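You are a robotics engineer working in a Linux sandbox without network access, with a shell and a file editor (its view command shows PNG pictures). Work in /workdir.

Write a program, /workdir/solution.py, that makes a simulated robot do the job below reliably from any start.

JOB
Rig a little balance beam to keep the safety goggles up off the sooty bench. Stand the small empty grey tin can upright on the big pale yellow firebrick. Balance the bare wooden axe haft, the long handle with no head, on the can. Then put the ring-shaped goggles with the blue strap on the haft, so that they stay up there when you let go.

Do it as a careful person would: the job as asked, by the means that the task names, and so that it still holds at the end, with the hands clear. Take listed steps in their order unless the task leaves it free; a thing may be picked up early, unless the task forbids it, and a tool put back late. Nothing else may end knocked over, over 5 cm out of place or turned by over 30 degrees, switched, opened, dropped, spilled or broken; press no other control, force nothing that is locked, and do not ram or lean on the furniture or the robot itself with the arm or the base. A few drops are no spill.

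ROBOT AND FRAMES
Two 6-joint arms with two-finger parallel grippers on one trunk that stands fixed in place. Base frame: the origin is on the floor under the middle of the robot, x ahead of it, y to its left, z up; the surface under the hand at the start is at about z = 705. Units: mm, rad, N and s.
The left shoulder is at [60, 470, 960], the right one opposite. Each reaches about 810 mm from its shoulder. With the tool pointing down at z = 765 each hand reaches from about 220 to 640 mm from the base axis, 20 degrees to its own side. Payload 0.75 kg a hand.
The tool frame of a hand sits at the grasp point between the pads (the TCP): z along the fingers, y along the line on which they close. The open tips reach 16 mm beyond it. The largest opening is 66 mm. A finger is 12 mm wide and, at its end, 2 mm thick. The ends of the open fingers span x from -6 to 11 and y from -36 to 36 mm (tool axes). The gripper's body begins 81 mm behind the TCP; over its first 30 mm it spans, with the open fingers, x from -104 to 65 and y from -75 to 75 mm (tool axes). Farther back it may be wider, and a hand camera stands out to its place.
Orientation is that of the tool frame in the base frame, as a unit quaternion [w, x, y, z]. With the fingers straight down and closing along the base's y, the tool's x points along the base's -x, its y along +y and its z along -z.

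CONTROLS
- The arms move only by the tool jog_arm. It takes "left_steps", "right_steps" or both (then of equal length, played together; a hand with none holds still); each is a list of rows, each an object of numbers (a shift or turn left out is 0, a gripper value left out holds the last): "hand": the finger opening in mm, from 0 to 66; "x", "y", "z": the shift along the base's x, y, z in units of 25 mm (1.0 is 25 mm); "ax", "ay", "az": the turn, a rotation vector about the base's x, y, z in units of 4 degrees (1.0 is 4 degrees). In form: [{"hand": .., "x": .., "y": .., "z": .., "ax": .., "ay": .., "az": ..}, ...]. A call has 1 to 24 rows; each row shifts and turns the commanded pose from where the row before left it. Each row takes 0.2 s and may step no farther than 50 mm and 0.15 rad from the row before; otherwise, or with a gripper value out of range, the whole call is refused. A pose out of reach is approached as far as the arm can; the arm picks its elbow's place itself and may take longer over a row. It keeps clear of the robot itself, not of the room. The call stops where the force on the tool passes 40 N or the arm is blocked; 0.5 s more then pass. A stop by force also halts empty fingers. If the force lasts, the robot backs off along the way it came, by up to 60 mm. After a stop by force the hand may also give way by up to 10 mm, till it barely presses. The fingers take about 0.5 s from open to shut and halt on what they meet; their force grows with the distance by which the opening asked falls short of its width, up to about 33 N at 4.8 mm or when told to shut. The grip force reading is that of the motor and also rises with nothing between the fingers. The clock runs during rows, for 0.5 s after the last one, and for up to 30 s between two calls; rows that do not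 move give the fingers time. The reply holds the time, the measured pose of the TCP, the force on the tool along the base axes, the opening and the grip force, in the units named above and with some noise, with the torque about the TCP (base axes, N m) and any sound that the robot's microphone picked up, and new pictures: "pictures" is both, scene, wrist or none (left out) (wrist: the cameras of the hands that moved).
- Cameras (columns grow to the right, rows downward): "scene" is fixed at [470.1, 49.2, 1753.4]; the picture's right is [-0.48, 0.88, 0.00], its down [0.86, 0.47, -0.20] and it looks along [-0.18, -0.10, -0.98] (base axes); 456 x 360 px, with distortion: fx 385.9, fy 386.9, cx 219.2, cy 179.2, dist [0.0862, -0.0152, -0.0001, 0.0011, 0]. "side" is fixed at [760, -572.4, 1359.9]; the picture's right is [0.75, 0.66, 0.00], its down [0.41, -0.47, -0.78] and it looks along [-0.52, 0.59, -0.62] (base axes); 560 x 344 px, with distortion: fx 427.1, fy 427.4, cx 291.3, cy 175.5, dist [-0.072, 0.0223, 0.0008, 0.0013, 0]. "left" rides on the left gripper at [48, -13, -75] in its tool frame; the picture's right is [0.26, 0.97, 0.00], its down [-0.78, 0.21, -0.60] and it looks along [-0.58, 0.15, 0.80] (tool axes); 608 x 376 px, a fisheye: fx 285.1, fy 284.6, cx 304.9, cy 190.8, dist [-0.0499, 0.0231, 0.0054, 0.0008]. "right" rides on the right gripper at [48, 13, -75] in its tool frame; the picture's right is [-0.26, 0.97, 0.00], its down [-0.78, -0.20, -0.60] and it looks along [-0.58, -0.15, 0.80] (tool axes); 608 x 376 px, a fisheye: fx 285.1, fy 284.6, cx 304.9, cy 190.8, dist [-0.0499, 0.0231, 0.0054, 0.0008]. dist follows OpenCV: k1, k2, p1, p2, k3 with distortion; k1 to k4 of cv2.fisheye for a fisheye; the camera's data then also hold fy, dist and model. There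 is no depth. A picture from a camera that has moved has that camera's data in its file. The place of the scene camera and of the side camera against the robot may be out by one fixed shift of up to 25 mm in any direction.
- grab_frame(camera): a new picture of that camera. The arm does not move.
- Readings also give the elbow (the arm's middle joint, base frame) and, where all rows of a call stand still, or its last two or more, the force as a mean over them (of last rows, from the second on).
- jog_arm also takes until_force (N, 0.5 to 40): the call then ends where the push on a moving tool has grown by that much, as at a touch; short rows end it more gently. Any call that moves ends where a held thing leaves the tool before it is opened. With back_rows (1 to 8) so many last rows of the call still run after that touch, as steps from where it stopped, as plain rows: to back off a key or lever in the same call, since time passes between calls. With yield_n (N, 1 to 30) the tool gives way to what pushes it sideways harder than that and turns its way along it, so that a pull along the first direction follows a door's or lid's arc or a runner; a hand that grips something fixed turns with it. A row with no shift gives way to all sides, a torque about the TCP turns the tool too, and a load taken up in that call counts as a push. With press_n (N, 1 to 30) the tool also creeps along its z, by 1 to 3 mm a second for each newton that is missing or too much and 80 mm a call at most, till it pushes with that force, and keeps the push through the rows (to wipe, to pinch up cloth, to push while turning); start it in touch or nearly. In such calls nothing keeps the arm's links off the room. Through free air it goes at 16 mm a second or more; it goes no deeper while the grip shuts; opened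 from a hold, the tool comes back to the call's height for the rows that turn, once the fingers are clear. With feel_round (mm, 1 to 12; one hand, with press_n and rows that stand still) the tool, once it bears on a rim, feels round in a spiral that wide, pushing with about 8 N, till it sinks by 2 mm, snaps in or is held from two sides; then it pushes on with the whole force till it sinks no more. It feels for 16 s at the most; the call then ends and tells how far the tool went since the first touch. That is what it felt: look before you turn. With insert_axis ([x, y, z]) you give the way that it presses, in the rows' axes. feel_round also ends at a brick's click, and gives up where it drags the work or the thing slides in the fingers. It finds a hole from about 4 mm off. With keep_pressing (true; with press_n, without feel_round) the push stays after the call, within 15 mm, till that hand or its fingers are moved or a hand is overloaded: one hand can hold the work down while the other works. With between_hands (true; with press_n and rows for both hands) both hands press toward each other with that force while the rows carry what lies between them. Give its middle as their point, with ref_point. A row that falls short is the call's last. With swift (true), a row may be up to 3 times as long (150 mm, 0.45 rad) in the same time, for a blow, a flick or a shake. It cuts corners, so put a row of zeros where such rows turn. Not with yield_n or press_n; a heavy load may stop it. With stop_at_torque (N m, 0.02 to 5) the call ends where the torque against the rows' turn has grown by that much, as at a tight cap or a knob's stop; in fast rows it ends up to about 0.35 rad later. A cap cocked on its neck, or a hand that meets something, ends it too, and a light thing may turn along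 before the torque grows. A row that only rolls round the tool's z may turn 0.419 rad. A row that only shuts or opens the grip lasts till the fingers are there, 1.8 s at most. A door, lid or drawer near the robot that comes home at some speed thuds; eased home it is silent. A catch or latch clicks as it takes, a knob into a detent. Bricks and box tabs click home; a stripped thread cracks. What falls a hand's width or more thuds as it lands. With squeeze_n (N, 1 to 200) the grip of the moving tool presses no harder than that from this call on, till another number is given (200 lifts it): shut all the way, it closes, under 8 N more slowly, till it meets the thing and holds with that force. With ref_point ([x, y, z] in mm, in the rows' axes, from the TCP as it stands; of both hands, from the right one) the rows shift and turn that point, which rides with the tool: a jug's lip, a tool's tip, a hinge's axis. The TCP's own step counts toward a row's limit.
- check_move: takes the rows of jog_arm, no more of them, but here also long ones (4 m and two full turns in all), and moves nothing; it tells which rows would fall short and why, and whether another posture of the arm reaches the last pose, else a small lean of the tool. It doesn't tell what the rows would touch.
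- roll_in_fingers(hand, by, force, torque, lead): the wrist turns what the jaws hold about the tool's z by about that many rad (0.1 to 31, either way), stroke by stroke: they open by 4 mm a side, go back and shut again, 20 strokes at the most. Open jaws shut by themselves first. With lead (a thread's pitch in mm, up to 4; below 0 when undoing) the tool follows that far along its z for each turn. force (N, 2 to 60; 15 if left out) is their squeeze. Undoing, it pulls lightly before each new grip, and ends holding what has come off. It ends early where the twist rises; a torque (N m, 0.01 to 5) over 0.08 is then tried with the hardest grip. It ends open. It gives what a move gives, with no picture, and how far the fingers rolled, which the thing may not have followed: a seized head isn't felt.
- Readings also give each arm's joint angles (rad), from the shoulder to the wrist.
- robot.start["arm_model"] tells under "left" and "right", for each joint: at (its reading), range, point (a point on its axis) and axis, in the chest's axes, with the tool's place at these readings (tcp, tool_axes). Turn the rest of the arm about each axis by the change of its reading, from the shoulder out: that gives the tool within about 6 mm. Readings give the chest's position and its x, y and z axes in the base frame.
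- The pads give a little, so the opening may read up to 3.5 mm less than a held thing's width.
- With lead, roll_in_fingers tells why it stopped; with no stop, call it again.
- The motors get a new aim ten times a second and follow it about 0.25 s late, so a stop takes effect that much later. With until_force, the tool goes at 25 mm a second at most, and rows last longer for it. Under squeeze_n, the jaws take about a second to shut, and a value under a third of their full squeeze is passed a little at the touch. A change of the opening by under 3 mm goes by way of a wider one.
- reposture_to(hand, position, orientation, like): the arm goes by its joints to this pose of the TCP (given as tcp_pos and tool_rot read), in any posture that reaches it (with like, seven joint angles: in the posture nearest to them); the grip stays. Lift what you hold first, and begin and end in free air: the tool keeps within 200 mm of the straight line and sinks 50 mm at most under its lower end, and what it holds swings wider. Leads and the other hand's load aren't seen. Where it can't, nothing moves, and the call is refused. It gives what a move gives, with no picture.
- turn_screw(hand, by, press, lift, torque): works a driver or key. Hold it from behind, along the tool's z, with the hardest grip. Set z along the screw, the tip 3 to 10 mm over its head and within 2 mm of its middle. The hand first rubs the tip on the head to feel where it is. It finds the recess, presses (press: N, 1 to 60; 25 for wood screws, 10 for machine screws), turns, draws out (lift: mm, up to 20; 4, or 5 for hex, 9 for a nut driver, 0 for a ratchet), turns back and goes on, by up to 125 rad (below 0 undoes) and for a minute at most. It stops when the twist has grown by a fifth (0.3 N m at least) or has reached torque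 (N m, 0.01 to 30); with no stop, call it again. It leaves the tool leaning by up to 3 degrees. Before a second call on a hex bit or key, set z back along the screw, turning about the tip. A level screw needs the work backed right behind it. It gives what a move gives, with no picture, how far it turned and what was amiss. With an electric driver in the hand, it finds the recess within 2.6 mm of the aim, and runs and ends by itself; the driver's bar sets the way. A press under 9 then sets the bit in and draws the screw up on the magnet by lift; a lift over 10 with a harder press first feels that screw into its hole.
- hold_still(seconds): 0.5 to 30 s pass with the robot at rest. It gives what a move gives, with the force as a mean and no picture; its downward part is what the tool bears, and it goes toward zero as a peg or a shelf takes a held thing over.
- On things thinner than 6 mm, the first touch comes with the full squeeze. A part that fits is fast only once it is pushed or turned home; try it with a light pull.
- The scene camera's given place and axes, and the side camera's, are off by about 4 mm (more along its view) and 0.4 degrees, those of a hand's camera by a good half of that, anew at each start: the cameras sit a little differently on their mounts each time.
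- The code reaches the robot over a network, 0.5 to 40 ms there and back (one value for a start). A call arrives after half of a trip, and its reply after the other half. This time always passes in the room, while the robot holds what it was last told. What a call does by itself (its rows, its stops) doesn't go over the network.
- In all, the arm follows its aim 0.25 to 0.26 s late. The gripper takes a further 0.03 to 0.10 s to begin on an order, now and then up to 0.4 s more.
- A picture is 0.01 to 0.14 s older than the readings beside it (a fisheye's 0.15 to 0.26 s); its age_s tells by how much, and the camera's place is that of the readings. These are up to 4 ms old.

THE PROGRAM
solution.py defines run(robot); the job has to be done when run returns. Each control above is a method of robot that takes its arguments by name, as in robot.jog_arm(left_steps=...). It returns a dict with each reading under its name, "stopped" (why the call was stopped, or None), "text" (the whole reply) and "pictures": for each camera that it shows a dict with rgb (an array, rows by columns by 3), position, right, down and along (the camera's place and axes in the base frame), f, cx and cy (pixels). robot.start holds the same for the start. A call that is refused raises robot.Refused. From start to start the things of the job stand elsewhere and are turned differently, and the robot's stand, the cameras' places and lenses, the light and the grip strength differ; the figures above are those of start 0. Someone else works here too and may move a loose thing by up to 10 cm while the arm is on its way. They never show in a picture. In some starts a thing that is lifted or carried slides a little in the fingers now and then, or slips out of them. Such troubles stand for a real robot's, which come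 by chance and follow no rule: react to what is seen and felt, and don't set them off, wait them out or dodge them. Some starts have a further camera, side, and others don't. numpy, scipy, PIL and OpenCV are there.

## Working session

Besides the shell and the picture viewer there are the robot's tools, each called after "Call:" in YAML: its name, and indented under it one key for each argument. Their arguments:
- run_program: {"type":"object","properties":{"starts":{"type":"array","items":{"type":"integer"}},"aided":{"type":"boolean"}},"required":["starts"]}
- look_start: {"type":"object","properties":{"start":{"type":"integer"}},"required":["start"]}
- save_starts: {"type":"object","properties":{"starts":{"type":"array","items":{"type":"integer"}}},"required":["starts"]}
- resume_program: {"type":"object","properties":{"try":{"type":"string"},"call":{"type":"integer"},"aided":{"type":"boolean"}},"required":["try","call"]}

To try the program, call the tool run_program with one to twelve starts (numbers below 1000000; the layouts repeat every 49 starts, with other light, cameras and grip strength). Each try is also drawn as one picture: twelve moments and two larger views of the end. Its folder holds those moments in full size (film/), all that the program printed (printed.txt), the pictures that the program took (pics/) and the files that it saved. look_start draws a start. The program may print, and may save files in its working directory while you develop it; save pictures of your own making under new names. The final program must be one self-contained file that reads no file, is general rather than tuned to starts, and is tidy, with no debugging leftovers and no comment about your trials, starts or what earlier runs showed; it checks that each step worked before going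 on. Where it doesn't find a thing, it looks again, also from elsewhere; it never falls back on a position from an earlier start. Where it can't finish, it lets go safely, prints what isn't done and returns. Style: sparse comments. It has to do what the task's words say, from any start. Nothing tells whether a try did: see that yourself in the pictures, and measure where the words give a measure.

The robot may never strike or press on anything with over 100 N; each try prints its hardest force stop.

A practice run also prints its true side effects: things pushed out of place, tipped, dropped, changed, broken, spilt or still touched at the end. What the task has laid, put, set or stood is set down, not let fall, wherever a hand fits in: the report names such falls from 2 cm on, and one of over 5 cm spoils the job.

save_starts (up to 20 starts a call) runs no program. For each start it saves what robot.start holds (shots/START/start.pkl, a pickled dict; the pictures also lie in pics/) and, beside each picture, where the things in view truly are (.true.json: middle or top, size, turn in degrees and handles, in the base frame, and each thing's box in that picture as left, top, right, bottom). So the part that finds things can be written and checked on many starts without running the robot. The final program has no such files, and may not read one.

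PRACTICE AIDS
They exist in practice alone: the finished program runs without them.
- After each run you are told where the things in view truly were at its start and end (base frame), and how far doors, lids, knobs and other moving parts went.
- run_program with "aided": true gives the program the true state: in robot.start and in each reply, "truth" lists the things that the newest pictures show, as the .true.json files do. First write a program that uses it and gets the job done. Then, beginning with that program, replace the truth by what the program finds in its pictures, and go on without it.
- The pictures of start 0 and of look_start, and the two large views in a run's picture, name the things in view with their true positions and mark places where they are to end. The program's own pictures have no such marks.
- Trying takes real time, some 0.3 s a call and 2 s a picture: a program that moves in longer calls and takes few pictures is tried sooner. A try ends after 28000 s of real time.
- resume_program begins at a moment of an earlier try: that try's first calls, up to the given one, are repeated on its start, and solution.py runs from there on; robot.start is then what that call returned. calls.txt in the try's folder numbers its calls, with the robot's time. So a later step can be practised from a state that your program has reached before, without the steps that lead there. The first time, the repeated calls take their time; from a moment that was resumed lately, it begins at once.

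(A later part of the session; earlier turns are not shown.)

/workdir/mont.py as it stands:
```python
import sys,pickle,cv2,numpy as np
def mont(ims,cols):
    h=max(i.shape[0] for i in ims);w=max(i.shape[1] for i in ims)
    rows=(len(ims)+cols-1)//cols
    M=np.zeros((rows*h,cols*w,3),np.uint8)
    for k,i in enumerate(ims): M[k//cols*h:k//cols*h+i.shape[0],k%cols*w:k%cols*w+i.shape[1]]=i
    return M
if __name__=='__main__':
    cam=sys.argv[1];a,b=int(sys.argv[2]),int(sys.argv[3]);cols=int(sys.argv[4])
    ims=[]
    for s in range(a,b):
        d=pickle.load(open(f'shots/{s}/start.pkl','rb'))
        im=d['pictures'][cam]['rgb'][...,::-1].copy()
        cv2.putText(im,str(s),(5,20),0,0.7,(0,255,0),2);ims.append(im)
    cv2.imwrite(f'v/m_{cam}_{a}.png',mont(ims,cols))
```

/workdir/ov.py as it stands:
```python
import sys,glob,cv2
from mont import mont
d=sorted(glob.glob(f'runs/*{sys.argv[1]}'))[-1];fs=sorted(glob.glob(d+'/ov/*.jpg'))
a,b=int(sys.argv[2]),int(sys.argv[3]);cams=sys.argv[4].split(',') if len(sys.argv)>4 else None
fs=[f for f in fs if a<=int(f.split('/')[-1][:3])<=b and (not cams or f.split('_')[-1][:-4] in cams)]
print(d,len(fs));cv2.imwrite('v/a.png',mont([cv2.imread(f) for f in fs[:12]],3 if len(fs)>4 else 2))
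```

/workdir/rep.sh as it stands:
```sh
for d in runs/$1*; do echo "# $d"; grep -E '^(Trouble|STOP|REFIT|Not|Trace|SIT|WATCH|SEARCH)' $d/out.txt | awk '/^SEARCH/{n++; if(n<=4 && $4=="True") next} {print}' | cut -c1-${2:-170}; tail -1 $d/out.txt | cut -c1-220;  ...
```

```bash
cd /workdir; sh rep.sh 017
```

```text
# runs/017_start14
REFIT brick right [50.0, 0.5] [62.0, 0.83]
WATCH ['right', 'left']
SIT True roll 2.4 notch [39.7 -1.3 25.5] true tilt 7
truth [('can', [489.0, -47.0, 829.0], 0, -136.0), ('haft', [489.0, -48.0, 899.0], 5, -121.0), ('goggles', [481.0, -65.0, 937.0], 7, 150.0)]
# runs/017_start23
REFIT goggles left [57.0, 0.48] [60.0, 0.73]
REFIT haft side [80.0, 0.66] [75.0, 0.9]
REFIT goggles left [65.0, 0.6] [66.0, 0.98]
WATCH ['right', 'left']
REFIT haft side [99.0, 0.68] [97.0, 0.82]
SIT True roll 4.0 notch [-31.3   2.8  25.4] true tilt 8
truth [('can', [510.0, -69.0, 829.0], 0, -71.0), ('haft', [512.0, -61.0, 899.0], 5, -119.0), ('goggles', [500.0, -87.0, 937.0], 8, 150.0)]
# runs/017_start3
REFIT brick right [91.0, 0.53] [76.0, 0.92]
REFIT brick scene [123.0, 0.25] [122.0, 1.0]
Trouble: brick moved
REFIT can right [64.0, 0.56] [63.0, 0.95]
REFIT can right [66.0, 0.6] [71.0, 0.98]
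REFIT haft right [34.0, 0.75] [49.0, 0.93]
REFIT haft scene [168.0, 0.85] [167.0, 0.99]
REFIT haft side [209.0, 0.81] [206.0, 0.95]
WATCH ['right', 'left']
SIT True roll 0.5 notch [-40.    2.4  27.4] true tilt 7
truth [('can', [493.0, 57.0, 829.0], 0, -91.0), ('haft', [493.0, 53.0, 899.0], 5, -42.0), ('goggles', [505.0, 43.0, 937.0], 7, -131.0)]
# runs/017_start43
REFIT can right [41.0, 0.0] [16.0, 0.76]
REFIT haft right [183.0, 0.49] [185.0, 1.0]
REFIT haft scene [89.0, 0.0] [97.0, 1.0]
REFIT can scene [34.0, 0.27] [28.0, 0.99]
Trouble: can moved
REFIT can right [53.0, 0.01] [35.0, 0.95]
REFIT haft right [183.0, 0.43] [184.0, 1.0]
REFIT haft scene [87.0, 0.0] [93.0, 1.0]
REFIT can scene [38.0, 0.32] [28.0, 0.99]
Trouble: can moved
REFIT can right [54.0, 0.0] [35.0, 0.82]
REFIT haft right [184.0, 0.46] [182.0, 0.99]
REFIT haft scene [85.0, 0.0] [92.0, 1.0]
REFIT can scene [37.0, 0.27] [29.0, 0.95]
Trouble: can moved
REFIT can right [54.0, 0.01] [36.0, 0.9]
REFIT haft right [184.0, 0.31] [182.0, 1.0]
REFIT haft scene [86.0, 0.0] [92.0, 1.0]
REFIT can scene [40.0, 0.38] [33.0, 1.0]
Trouble: can moved
REFIT can right [54.0, 0.02] [37.0, 0.89]
REFIT haft right [184.0, 0.23] [184.0, 0.99]
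REFIT haft scene [91.0, 0.0] [101.0, 1.0]
REFIT can scene [32.0, 0.2] [29.0, 0.99]
Trouble: haft moved
REFIT can right [52.0, 0.01] [37.0, 0.95]
REFIT haft right [185.0, 0.35] [185.0, 0.99]
REFIT haft scene [84.0, 0.0] [89.0, 1.0]
REFIT can scene [38.0, 0.34] [33.0, 0.99]
Trouble: can moved
REFIT can right [57.0, 0.01] [37.0, 0.94]
REFIT haft right [185.0, 0.45] [183.0, 1.0]
REFIT haft scene [89.0, 0.0] [95.0, 1.0]
REFIT can scene [32.0, 0.25] [28.0, 0.99]
Trouble: haft moved
REFIT can right [54.0, 0.01] [37.0, 0.84]
REFIT haft right [186.0, 0.36] [185.0, 0.99]
REFIT haft scene [86.0, 0.0] [94.0, 1.0]
REFIT can side [99.0, 0.04] [82.0, 0.94]
Trouble: haft moved
REFIT can right [54.0, 0.01] [36.0, 0.91]
REFIT haft right [185.0, 0.43] [184.0, 0.99]
REFIT haft scene [86.0, 0.0] [92.0, 1.0]
REFIT can scene [41.0, 0.3] [34.0, 0.96]
Trouble: can moved
REFIT can right [52.0, 0.01] [34.0, 0.92]
REFIT haft right [183.0, 0.43] [183.0, 0.99]
REFIT haft scene [82.0, 0.0] [92.0, 1.0]
REFIT can scene [37.0, 0.31] [30.0, 0.96]
Trouble: can moved
REFIT can right [55.0, 0.02] [37.0, 0.82]
REFIT haft right [185.0, 0.4] [185.0, 1.0]
REFIT haft scene [89.0, 0.0] [97.0, 0.98]
REFIT can scene [40.0, 0.33] [33.0, 0.96]
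Trouble: can moved
REFIT can right [51.0, 0.01] [35.0, 0.91]
REFIT haft right [186.0, 0.43] [183.0, 0.99]
Not done: can on the brick.
Not done: haft on the can.
Not done: goggles on the haft.
truth [('can', [493.0, -215.0, 765.0], 0, 55.0), ('haft', [318.0, -112.0, 716.0], 5, -91.0), ('goggles', [387.0, 310.0, 742.0], 1, -149.0)]
# runs/017_start47
REFIT can scene [52.0, 0.56] [62.0, 0.98]
REFIT haft side [184.0, 0.53] [173.0, 0.95]
Trouble: haft not seen in the hand
SEARCH 257 can: True  b[ 8 -7 -1] c[ 7 -6 -1]t1/0 h[ 6 -5  3]t28/5 g[10 -5 -1]t1/0 ([419.0, 2.0, 765.0], 0) 27s
REFIT haft left [51.0, 0.59] [54.0, 0.93]
Trouble: no way to take the haft
Trouble: no way to take the haft
Trouble: no way to take the haft
Trouble: no way to take the haft
Trouble: no way to take the haft
Trouble: no way to take the haft
Trouble: no way to take the haft
Trouble: no way to take the haft
Trouble: no way to take the haft
Trouble: no way to take the haft
Not done: haft on the can.
Not done: goggles on the haft.
truth [('can', [539.0, 15.0, 829.0], 0, -97.0), ('haft', [336.0, 8.0, 716.0], 5, -93.0), ('goggles', [388.0, 354.0, 742.0], 0, 90.0)]
# runs/017_start7
WATCH ['right', 'left']
SIT True roll 0.8 notch [36.8 -0.8 26.1] true tilt 7
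truth [('can', [494.0, -60.0, 829.0], 0, 59.0), ('haft', [494.0, -61.0, 899.0], 5, -121.0), ('goggles', [484.0, -78.0, 937.0], 7, 150.0)]
```

```bash
cd /workdir; head -32 runs/017_start43/out.txt | cut -c1-170; echo; grep -n -m1 'not seen' runs/017_start47/out.txt; python3 ov.py start43 0 32
```

```text
  0 == survey
  1 l n14 to [ 300  480 1080] miss [ 1.5  1.1 -8.2] [1.1 0.3 0.1] F[ 9 -1  3] w66.1 play[ 6 20  8  8  6  8]
  2 r n14 to [ 300 -480 1080] miss [-0.2 -0.5 -7.5] [-0.8  0.6 -0. ] F[ 2  1 -8] w65.8 play[ 6 20  8  8  6  8]
  2 == find brick
SEARCH   6 brick: True  b[-6 -3  0] ([505.0, 41.0, 737.0], 0) 9s
  6 == find can
SEARCH  10 can: True  b[-7 -5  0] c[-8 -6  0]t0/0 ([493.0, -215.0, 765.0], 0) 2s
 10 == find haft
SEARCH  14 haft: True  b[-5 -5  0] c[-6 -6  0]t0/0 h[-6 -6  0]t0/5 ([318.0, -112.0, 716.0], 5) 6s
 14 == find goggles
SEARCH  18 goggles: True  b[-7 -5  0] c[-8 -5  0]t0/0 h[-8 -6  0]t0/5 g[-5 -4  0]t0/1 ([387.0, 310.0, 742.0], 1) 2s
 19   scene b120:1.00 c67:0.95 h180:1.00 g172:0.95   b[-7 -5  0] c[-8 -5 -1]t0/0 h[-8 -6  1]t0/5 g[-5 -4  0]t0/1
 20   side  b175:1.00 c97:0.98 h202:0.99 g196:0.92   b[-6 -5  0] c[-7 -5 -1]t0/0 h[-7 -6  1]t0/5 g[-5 -4  0]t0/1
 21   left  b75:1.00 c31:0.93 h76:0.83 g151:0.91   b[-7 -5  0] c[-8 -5 -1]t0/0 h[-8 -6  1]t0/5 g[-6 -5  0]t0/1
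REFIT can right [41.0, 0.0] [16.0, 0.76]
REFIT haft right [183.0, 0.49] [185.0, 1.0]
 22   right b46:0.66 c15:0.81 h185:1.00 g0:0.00   b[-6 -5  0] c[26  0 -1]t0/0 h[27  6  1]t0/5 g[-5 -4  0]t0/1
PLAN can c4.9 -28.0 right lean 35 at [  7.  -43.  107.7] op 42 4s
 22 == pick_up can
 22 == fingers right 42
       width 42.0
 24 r n15 to [ 464 -193  899] miss [ 2.6  0.7 13.2] [ 1.4 -1.2 -0.2] F[-14 -17  -1] w42.0 play[ 6 20  8  8  6  8]
 25   right b0:0.00 c128:0.93 h50:0.98 g0:0.00   b[-13  -6   0] c[13 -3  0]t0/0 h[19  9  0]t0/5 g[-11  -6   0]t0/1
REFIT haft scene [89.0, 0.0] [97.0, 1.0]
REFIT can scene [34.0, 0.27] [28.0, 0.99]
 26   scene b61:1.00 c28:0.99 h98:1.00 g175:0.93   b[-13  -6   0] c[-16  -7   0]t0/0 h[-14  -3   0]t0/5 g[-11  -5   0]t0/1
 27   side  b175:1.00 c71:0.97 h118:0.97 g196:0.93   b[-13  -6   0] c[-15  -6  -1]t1/0 h[-14  -5   1]t1/5 g[-11  -5   0]t0/1
Trouble: can moved
 27 == survey
 28 r n14 to [ 300 -480 1080] miss [-1.7 -1.9 -5.4] [-1.7 -1.6  1.2] F[ 2  2 -9] w42.0 play[ 6 20  8  8  6  8]
 29   scene b120:1.00 c66:0.94 h180:1.00 g174:0.92   b[-13  -6   0] c[-15  -6  -1]t1/0 h[-14  -5   1]t1/5 g[-11  -5   0]t0/1
 30   side  b175:1.00 c97:0.97 h202:0.98 g196:0.92   b[-13  -6   0] c[-15  -6  -1]t1/0 h[-14  -5   1]t0/5 g[-11  -5   0]t0/1

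262:Trouble: haft not seen in the hand
runs/017_start43 11
```

View /workdir/v/a.png

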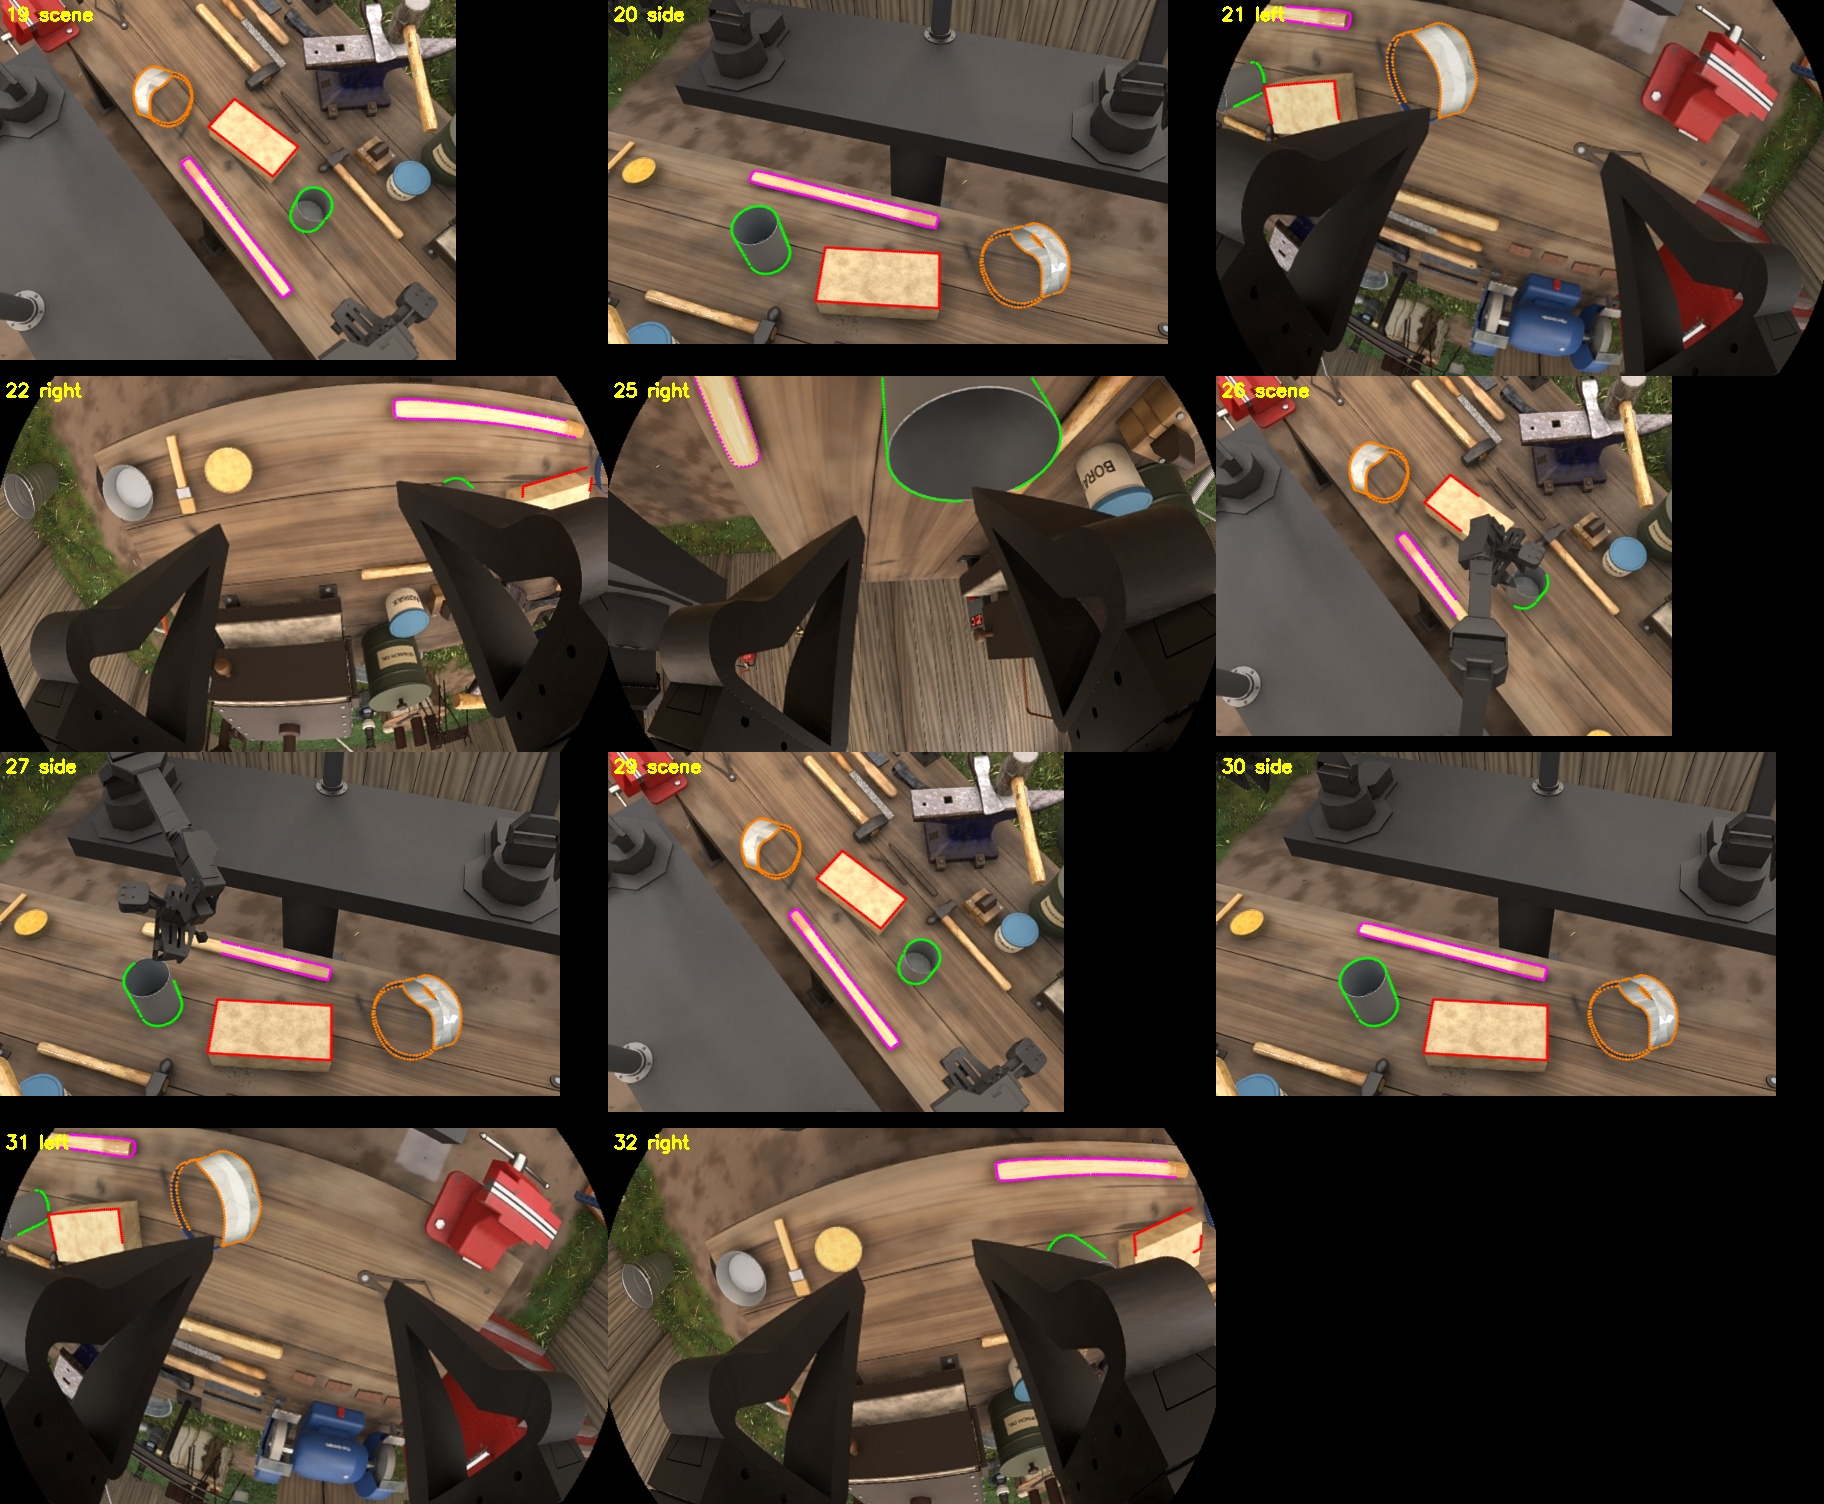

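```bash
cd /workdir; sed -n 236,275p runs/017_start47/out.txt | cut -c1-170; grep PLAN runs/017_start47/out.txt | head -8;  python3 ov.py start47 206 250
```

```text
       width 28.7
217   left  b0:0.00 c0:0.00 h70:0.69 g0:0.00   b[ 8 -5 -1] c[ 9 -5  1]t0/0 h*[ 7 -4  1]t1/5 g[ 9 -3 -1]t1/0
218 l n5 to [329  -1 752] miss [ 1.8 -1.8  6.4] [-0.8 -0.2  0.3] F[  9  -9 -15] w28.7 play[ 3 20  6  7  3  6]
219   left  b0:0.00 c0:0.00 h74:0.85 g0:0.00   b[ 8 -5 -1] c[ 9 -5  1]t0/0 h*[ 8 -2  1]t4/7 g[ 9 -3 -1]t1/0
220   scene b136:1.00 c68:1.00 h90:0.96 g193:0.91   b[ 8 -5 -1] c[ 9 -5  1]t0/0 h*[ 8 -2  1]t4/7 g[ 9 -3 -1]t1/0
221   side  b96:0.98 c90:0.99 h122:0.75 g213:0.94   b[ 8 -5 -1] c[ 9 -5  1]t0/0 h*[ 8 -4  1]t5/7 g[ 9 -3 -1]t1/0
221 == set_down haft left
223 l n28 to [555  36 945] miss [-4.5  3.7  4.5] [-0.  -0.2 -0.1] F[-25  16  -4] w28.7 play[ 3 20  6  7  3  6]
224   left  b4:1.00 c41:0.95 h71:0.97 g0:0.00   b[ 8 -5 -1] c[ 9 -5  1]t1/0 h*[ 9 -5  2]t4/7 g[ 9 -3 -1]t1/0
225   scene b41:1.00 c0:0.00 h90:0.90 g72:0.93   b[ 8 -5 -1] c[ 9 -5  1]t0/0 h*[ 8 -6  1]t5/7 g[ 9 -3 -1]t1/0
REFIT haft side [184.0, 0.53] [173.0, 0.95]
226   side  b96:0.98 c66:0.97 h173:0.95 g213:0.94   b[ 8 -5 -1] c[ 9 -5  1]t0/0 h*[ 0 -8  0]t25/7 g[ 9 -3 -1]t1/0
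228 l n27 to [568  38 921] miss [ 25.  -18.2   5.4] [-1.   1.1 -1.3] F[-10   5  -1] w28.4 play[ 3 20  6  7  3  6]
229 l n5 to [568  38 921] miss [ 17.7 -15.6 -13.8] [ 1.6  2.9 -1.1] F[-5  5 11] w28.5 play[ 3 20  6  7  3  6]
230 l n4 to [568  38 921] miss [ 25.4 -14.6   7.9] [-0.9  1.2 -0.8] F[17 -8 14] w28.2 play[ 3 20  6  7  3  6]
231 l n4 to [568  38 921] miss [ 25.8 -15.4   7.4] [-0.4  0.7 -0.1] F[14 -8 13] w28.1 play[ 3 20  6  7  3  6]
232 l n5 to [568  38 921] miss [ 25.1 -17.1  10.9] [-2.  -0.3 -1.4] F[ 2 -2 11] w28.2 play[ 3 20  6  7  3  6]
233 l n5 to [568  38 921] miss [ 23.2 -19.3   6.7] [-0.9  2.1 -0.2] F[-24  12  -3] w28.1 play[ 3 20  6  7  3  6]
234   left  b77:0.88 c62:0.59 h73:0.47 g0:0.00   b[ 9 -7 -1] c[ 8 -6  1]t1/0 h*[ 8 -6  5]t5/6 g[11 -4 -1]t1/0
235 l n8 to [561  33 913] miss [ 28.6 -16.5  21.5] [-0.4 -0.4 -1.5] F[-3  1  6] w14.8 play[ 3 20  6  7  3  6]
236 l n6 to [561  33 913] miss [ 28.5 -16.6  21.5] [-0.4 -0.3 -1.6] F[-3  3  5] w14.8 play[ 3 20  6  7  3  6]
237 l n6 to [561  33 913] miss [ 27.1 -18.7  19. ] [-1.2  1.4 -1. ] F[15 -8  1] w14.0 play[ 3 20  6  7  3  6]
238 l n5 to [561  33 913] miss [ 30.3 -22.1  12.2] [-1.5 -0.3 -1.7] F[-9  5 -4] w13.9 play[ 3 20  6  7  3  6]
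239 l n6 to [561  33 913] miss [ 27.9 -20.   20.9] [-1.4  1.4  0.1] F[ 9 -5 -4] w13.9 play[ 3 20  6  7  3  6]
240 l n6 to [561  33 913] miss [ 27.8 -20.8  -2.8] [-0.9  0.6 -1.3] F[-6  3  0] w13.9 play[ 3 20  6  7  3  6]
241   left  b61:0.03 c61:0.05 h55:0.04 g0:0.00 MISSING ['brick', 'haft', 'can']  b[ 9 -7 -1] c[ 11 -10   1]t1/0 h*[-11  -3 -19]t1/62 g[11 -4 -1]t1/0
Trouble: haft not seen in the hand
243 l n25 to [329   0 751] miss [-0.7 -0.6  3.5] [-0.   0.7  0.9] F[-7  9  7] w13.9 play[ 3 20  6  7  3  6]
244 l n5 to [329   0 726] miss [ 0.2 -0.9 -0.6] [ 0.4 -0.1 -0.1] F[-7  9  6] w13.9 play[ 3 20  6  7  3  6]
244 == let_go left
244 == fingers left 56 5
       width 56.3
246 l n7 to [329  16 764] miss [ 0.1  1.1 -1.4] [-0.1  0.   0. ] F[  7 -10 -11] w56.0 play[ 3 20  6  7  3  6]
247 l n4 to [329  15 805] miss [-0.8 -0.7  0. ] [ 0.  -0.   0.1] F[  8 -10 -10] w56.0 play[ 3 20  6  7  3  6]
247 == survey
249 l n28 to [ 300  480 1080] miss [-4.8  7.3 -8.9] [-0.5 -0.1  1.1] F[-9 -2 -8] w56.0 play[ 3 20  6  7  3  6]
250   scene b135:1.00 c68:0.00 h190:1.00 g193:0.91 MISSING ['can']  b[ 7 -7 -1] c[135  35  65]t0/0 h[6 0 1]t25/5 g[ 9 -5 -1]t1/0
251   side  b96:0.99 c89:0.02 h157:0.70 g215:0.94 MISSING ['can']  b[ 7 -7 -1] c[136  35  65]t0/0 h[ 6 -5  3]t25/5 g[ 9 -4 -1]t1/0
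252   left  b27:0.23 c0:0.00 h122:0.92 g150:0.93   b[ 7 -7 -1] c[136  35  65]t0/0 h[ 6 -5  3]t28/5 g[10 -5 -1]t1/0
253   right b55:1.00 c18:0.00 h117:0.96 g0:0.00   b[ 8 -7 -1] c[136  35  65]t0/0 h[ 6 -5  3]t28/5 g[10 -5 -1]t1/0
PLAN can c7.7 28.0 right lean 55 at [  8.7 -43.  117.8] op 42 5s
PLAN haft c12.0 ASIDE[330.   0. 705.]90 left lean 10 at [ 0.   0.  20.6] op 56 9s
PLAN goggles c7.4 ASIDE[400. 350. 705.]90 left lean 5 at [  0. -59.  60.] op 66 4s
PLAN haft c5.2 1.83 left lean 45 at [ 0.   0.  20.5] op 56 2s
PLAN can c41.7 0.0 left lean 40 at [  7.5 -43.  110.1] op 42 5s
PLAN None cinf None None 2s
PLAN None cinf None None 2s
PLAN None cinf None None 2s
runs/017_start47 12
```

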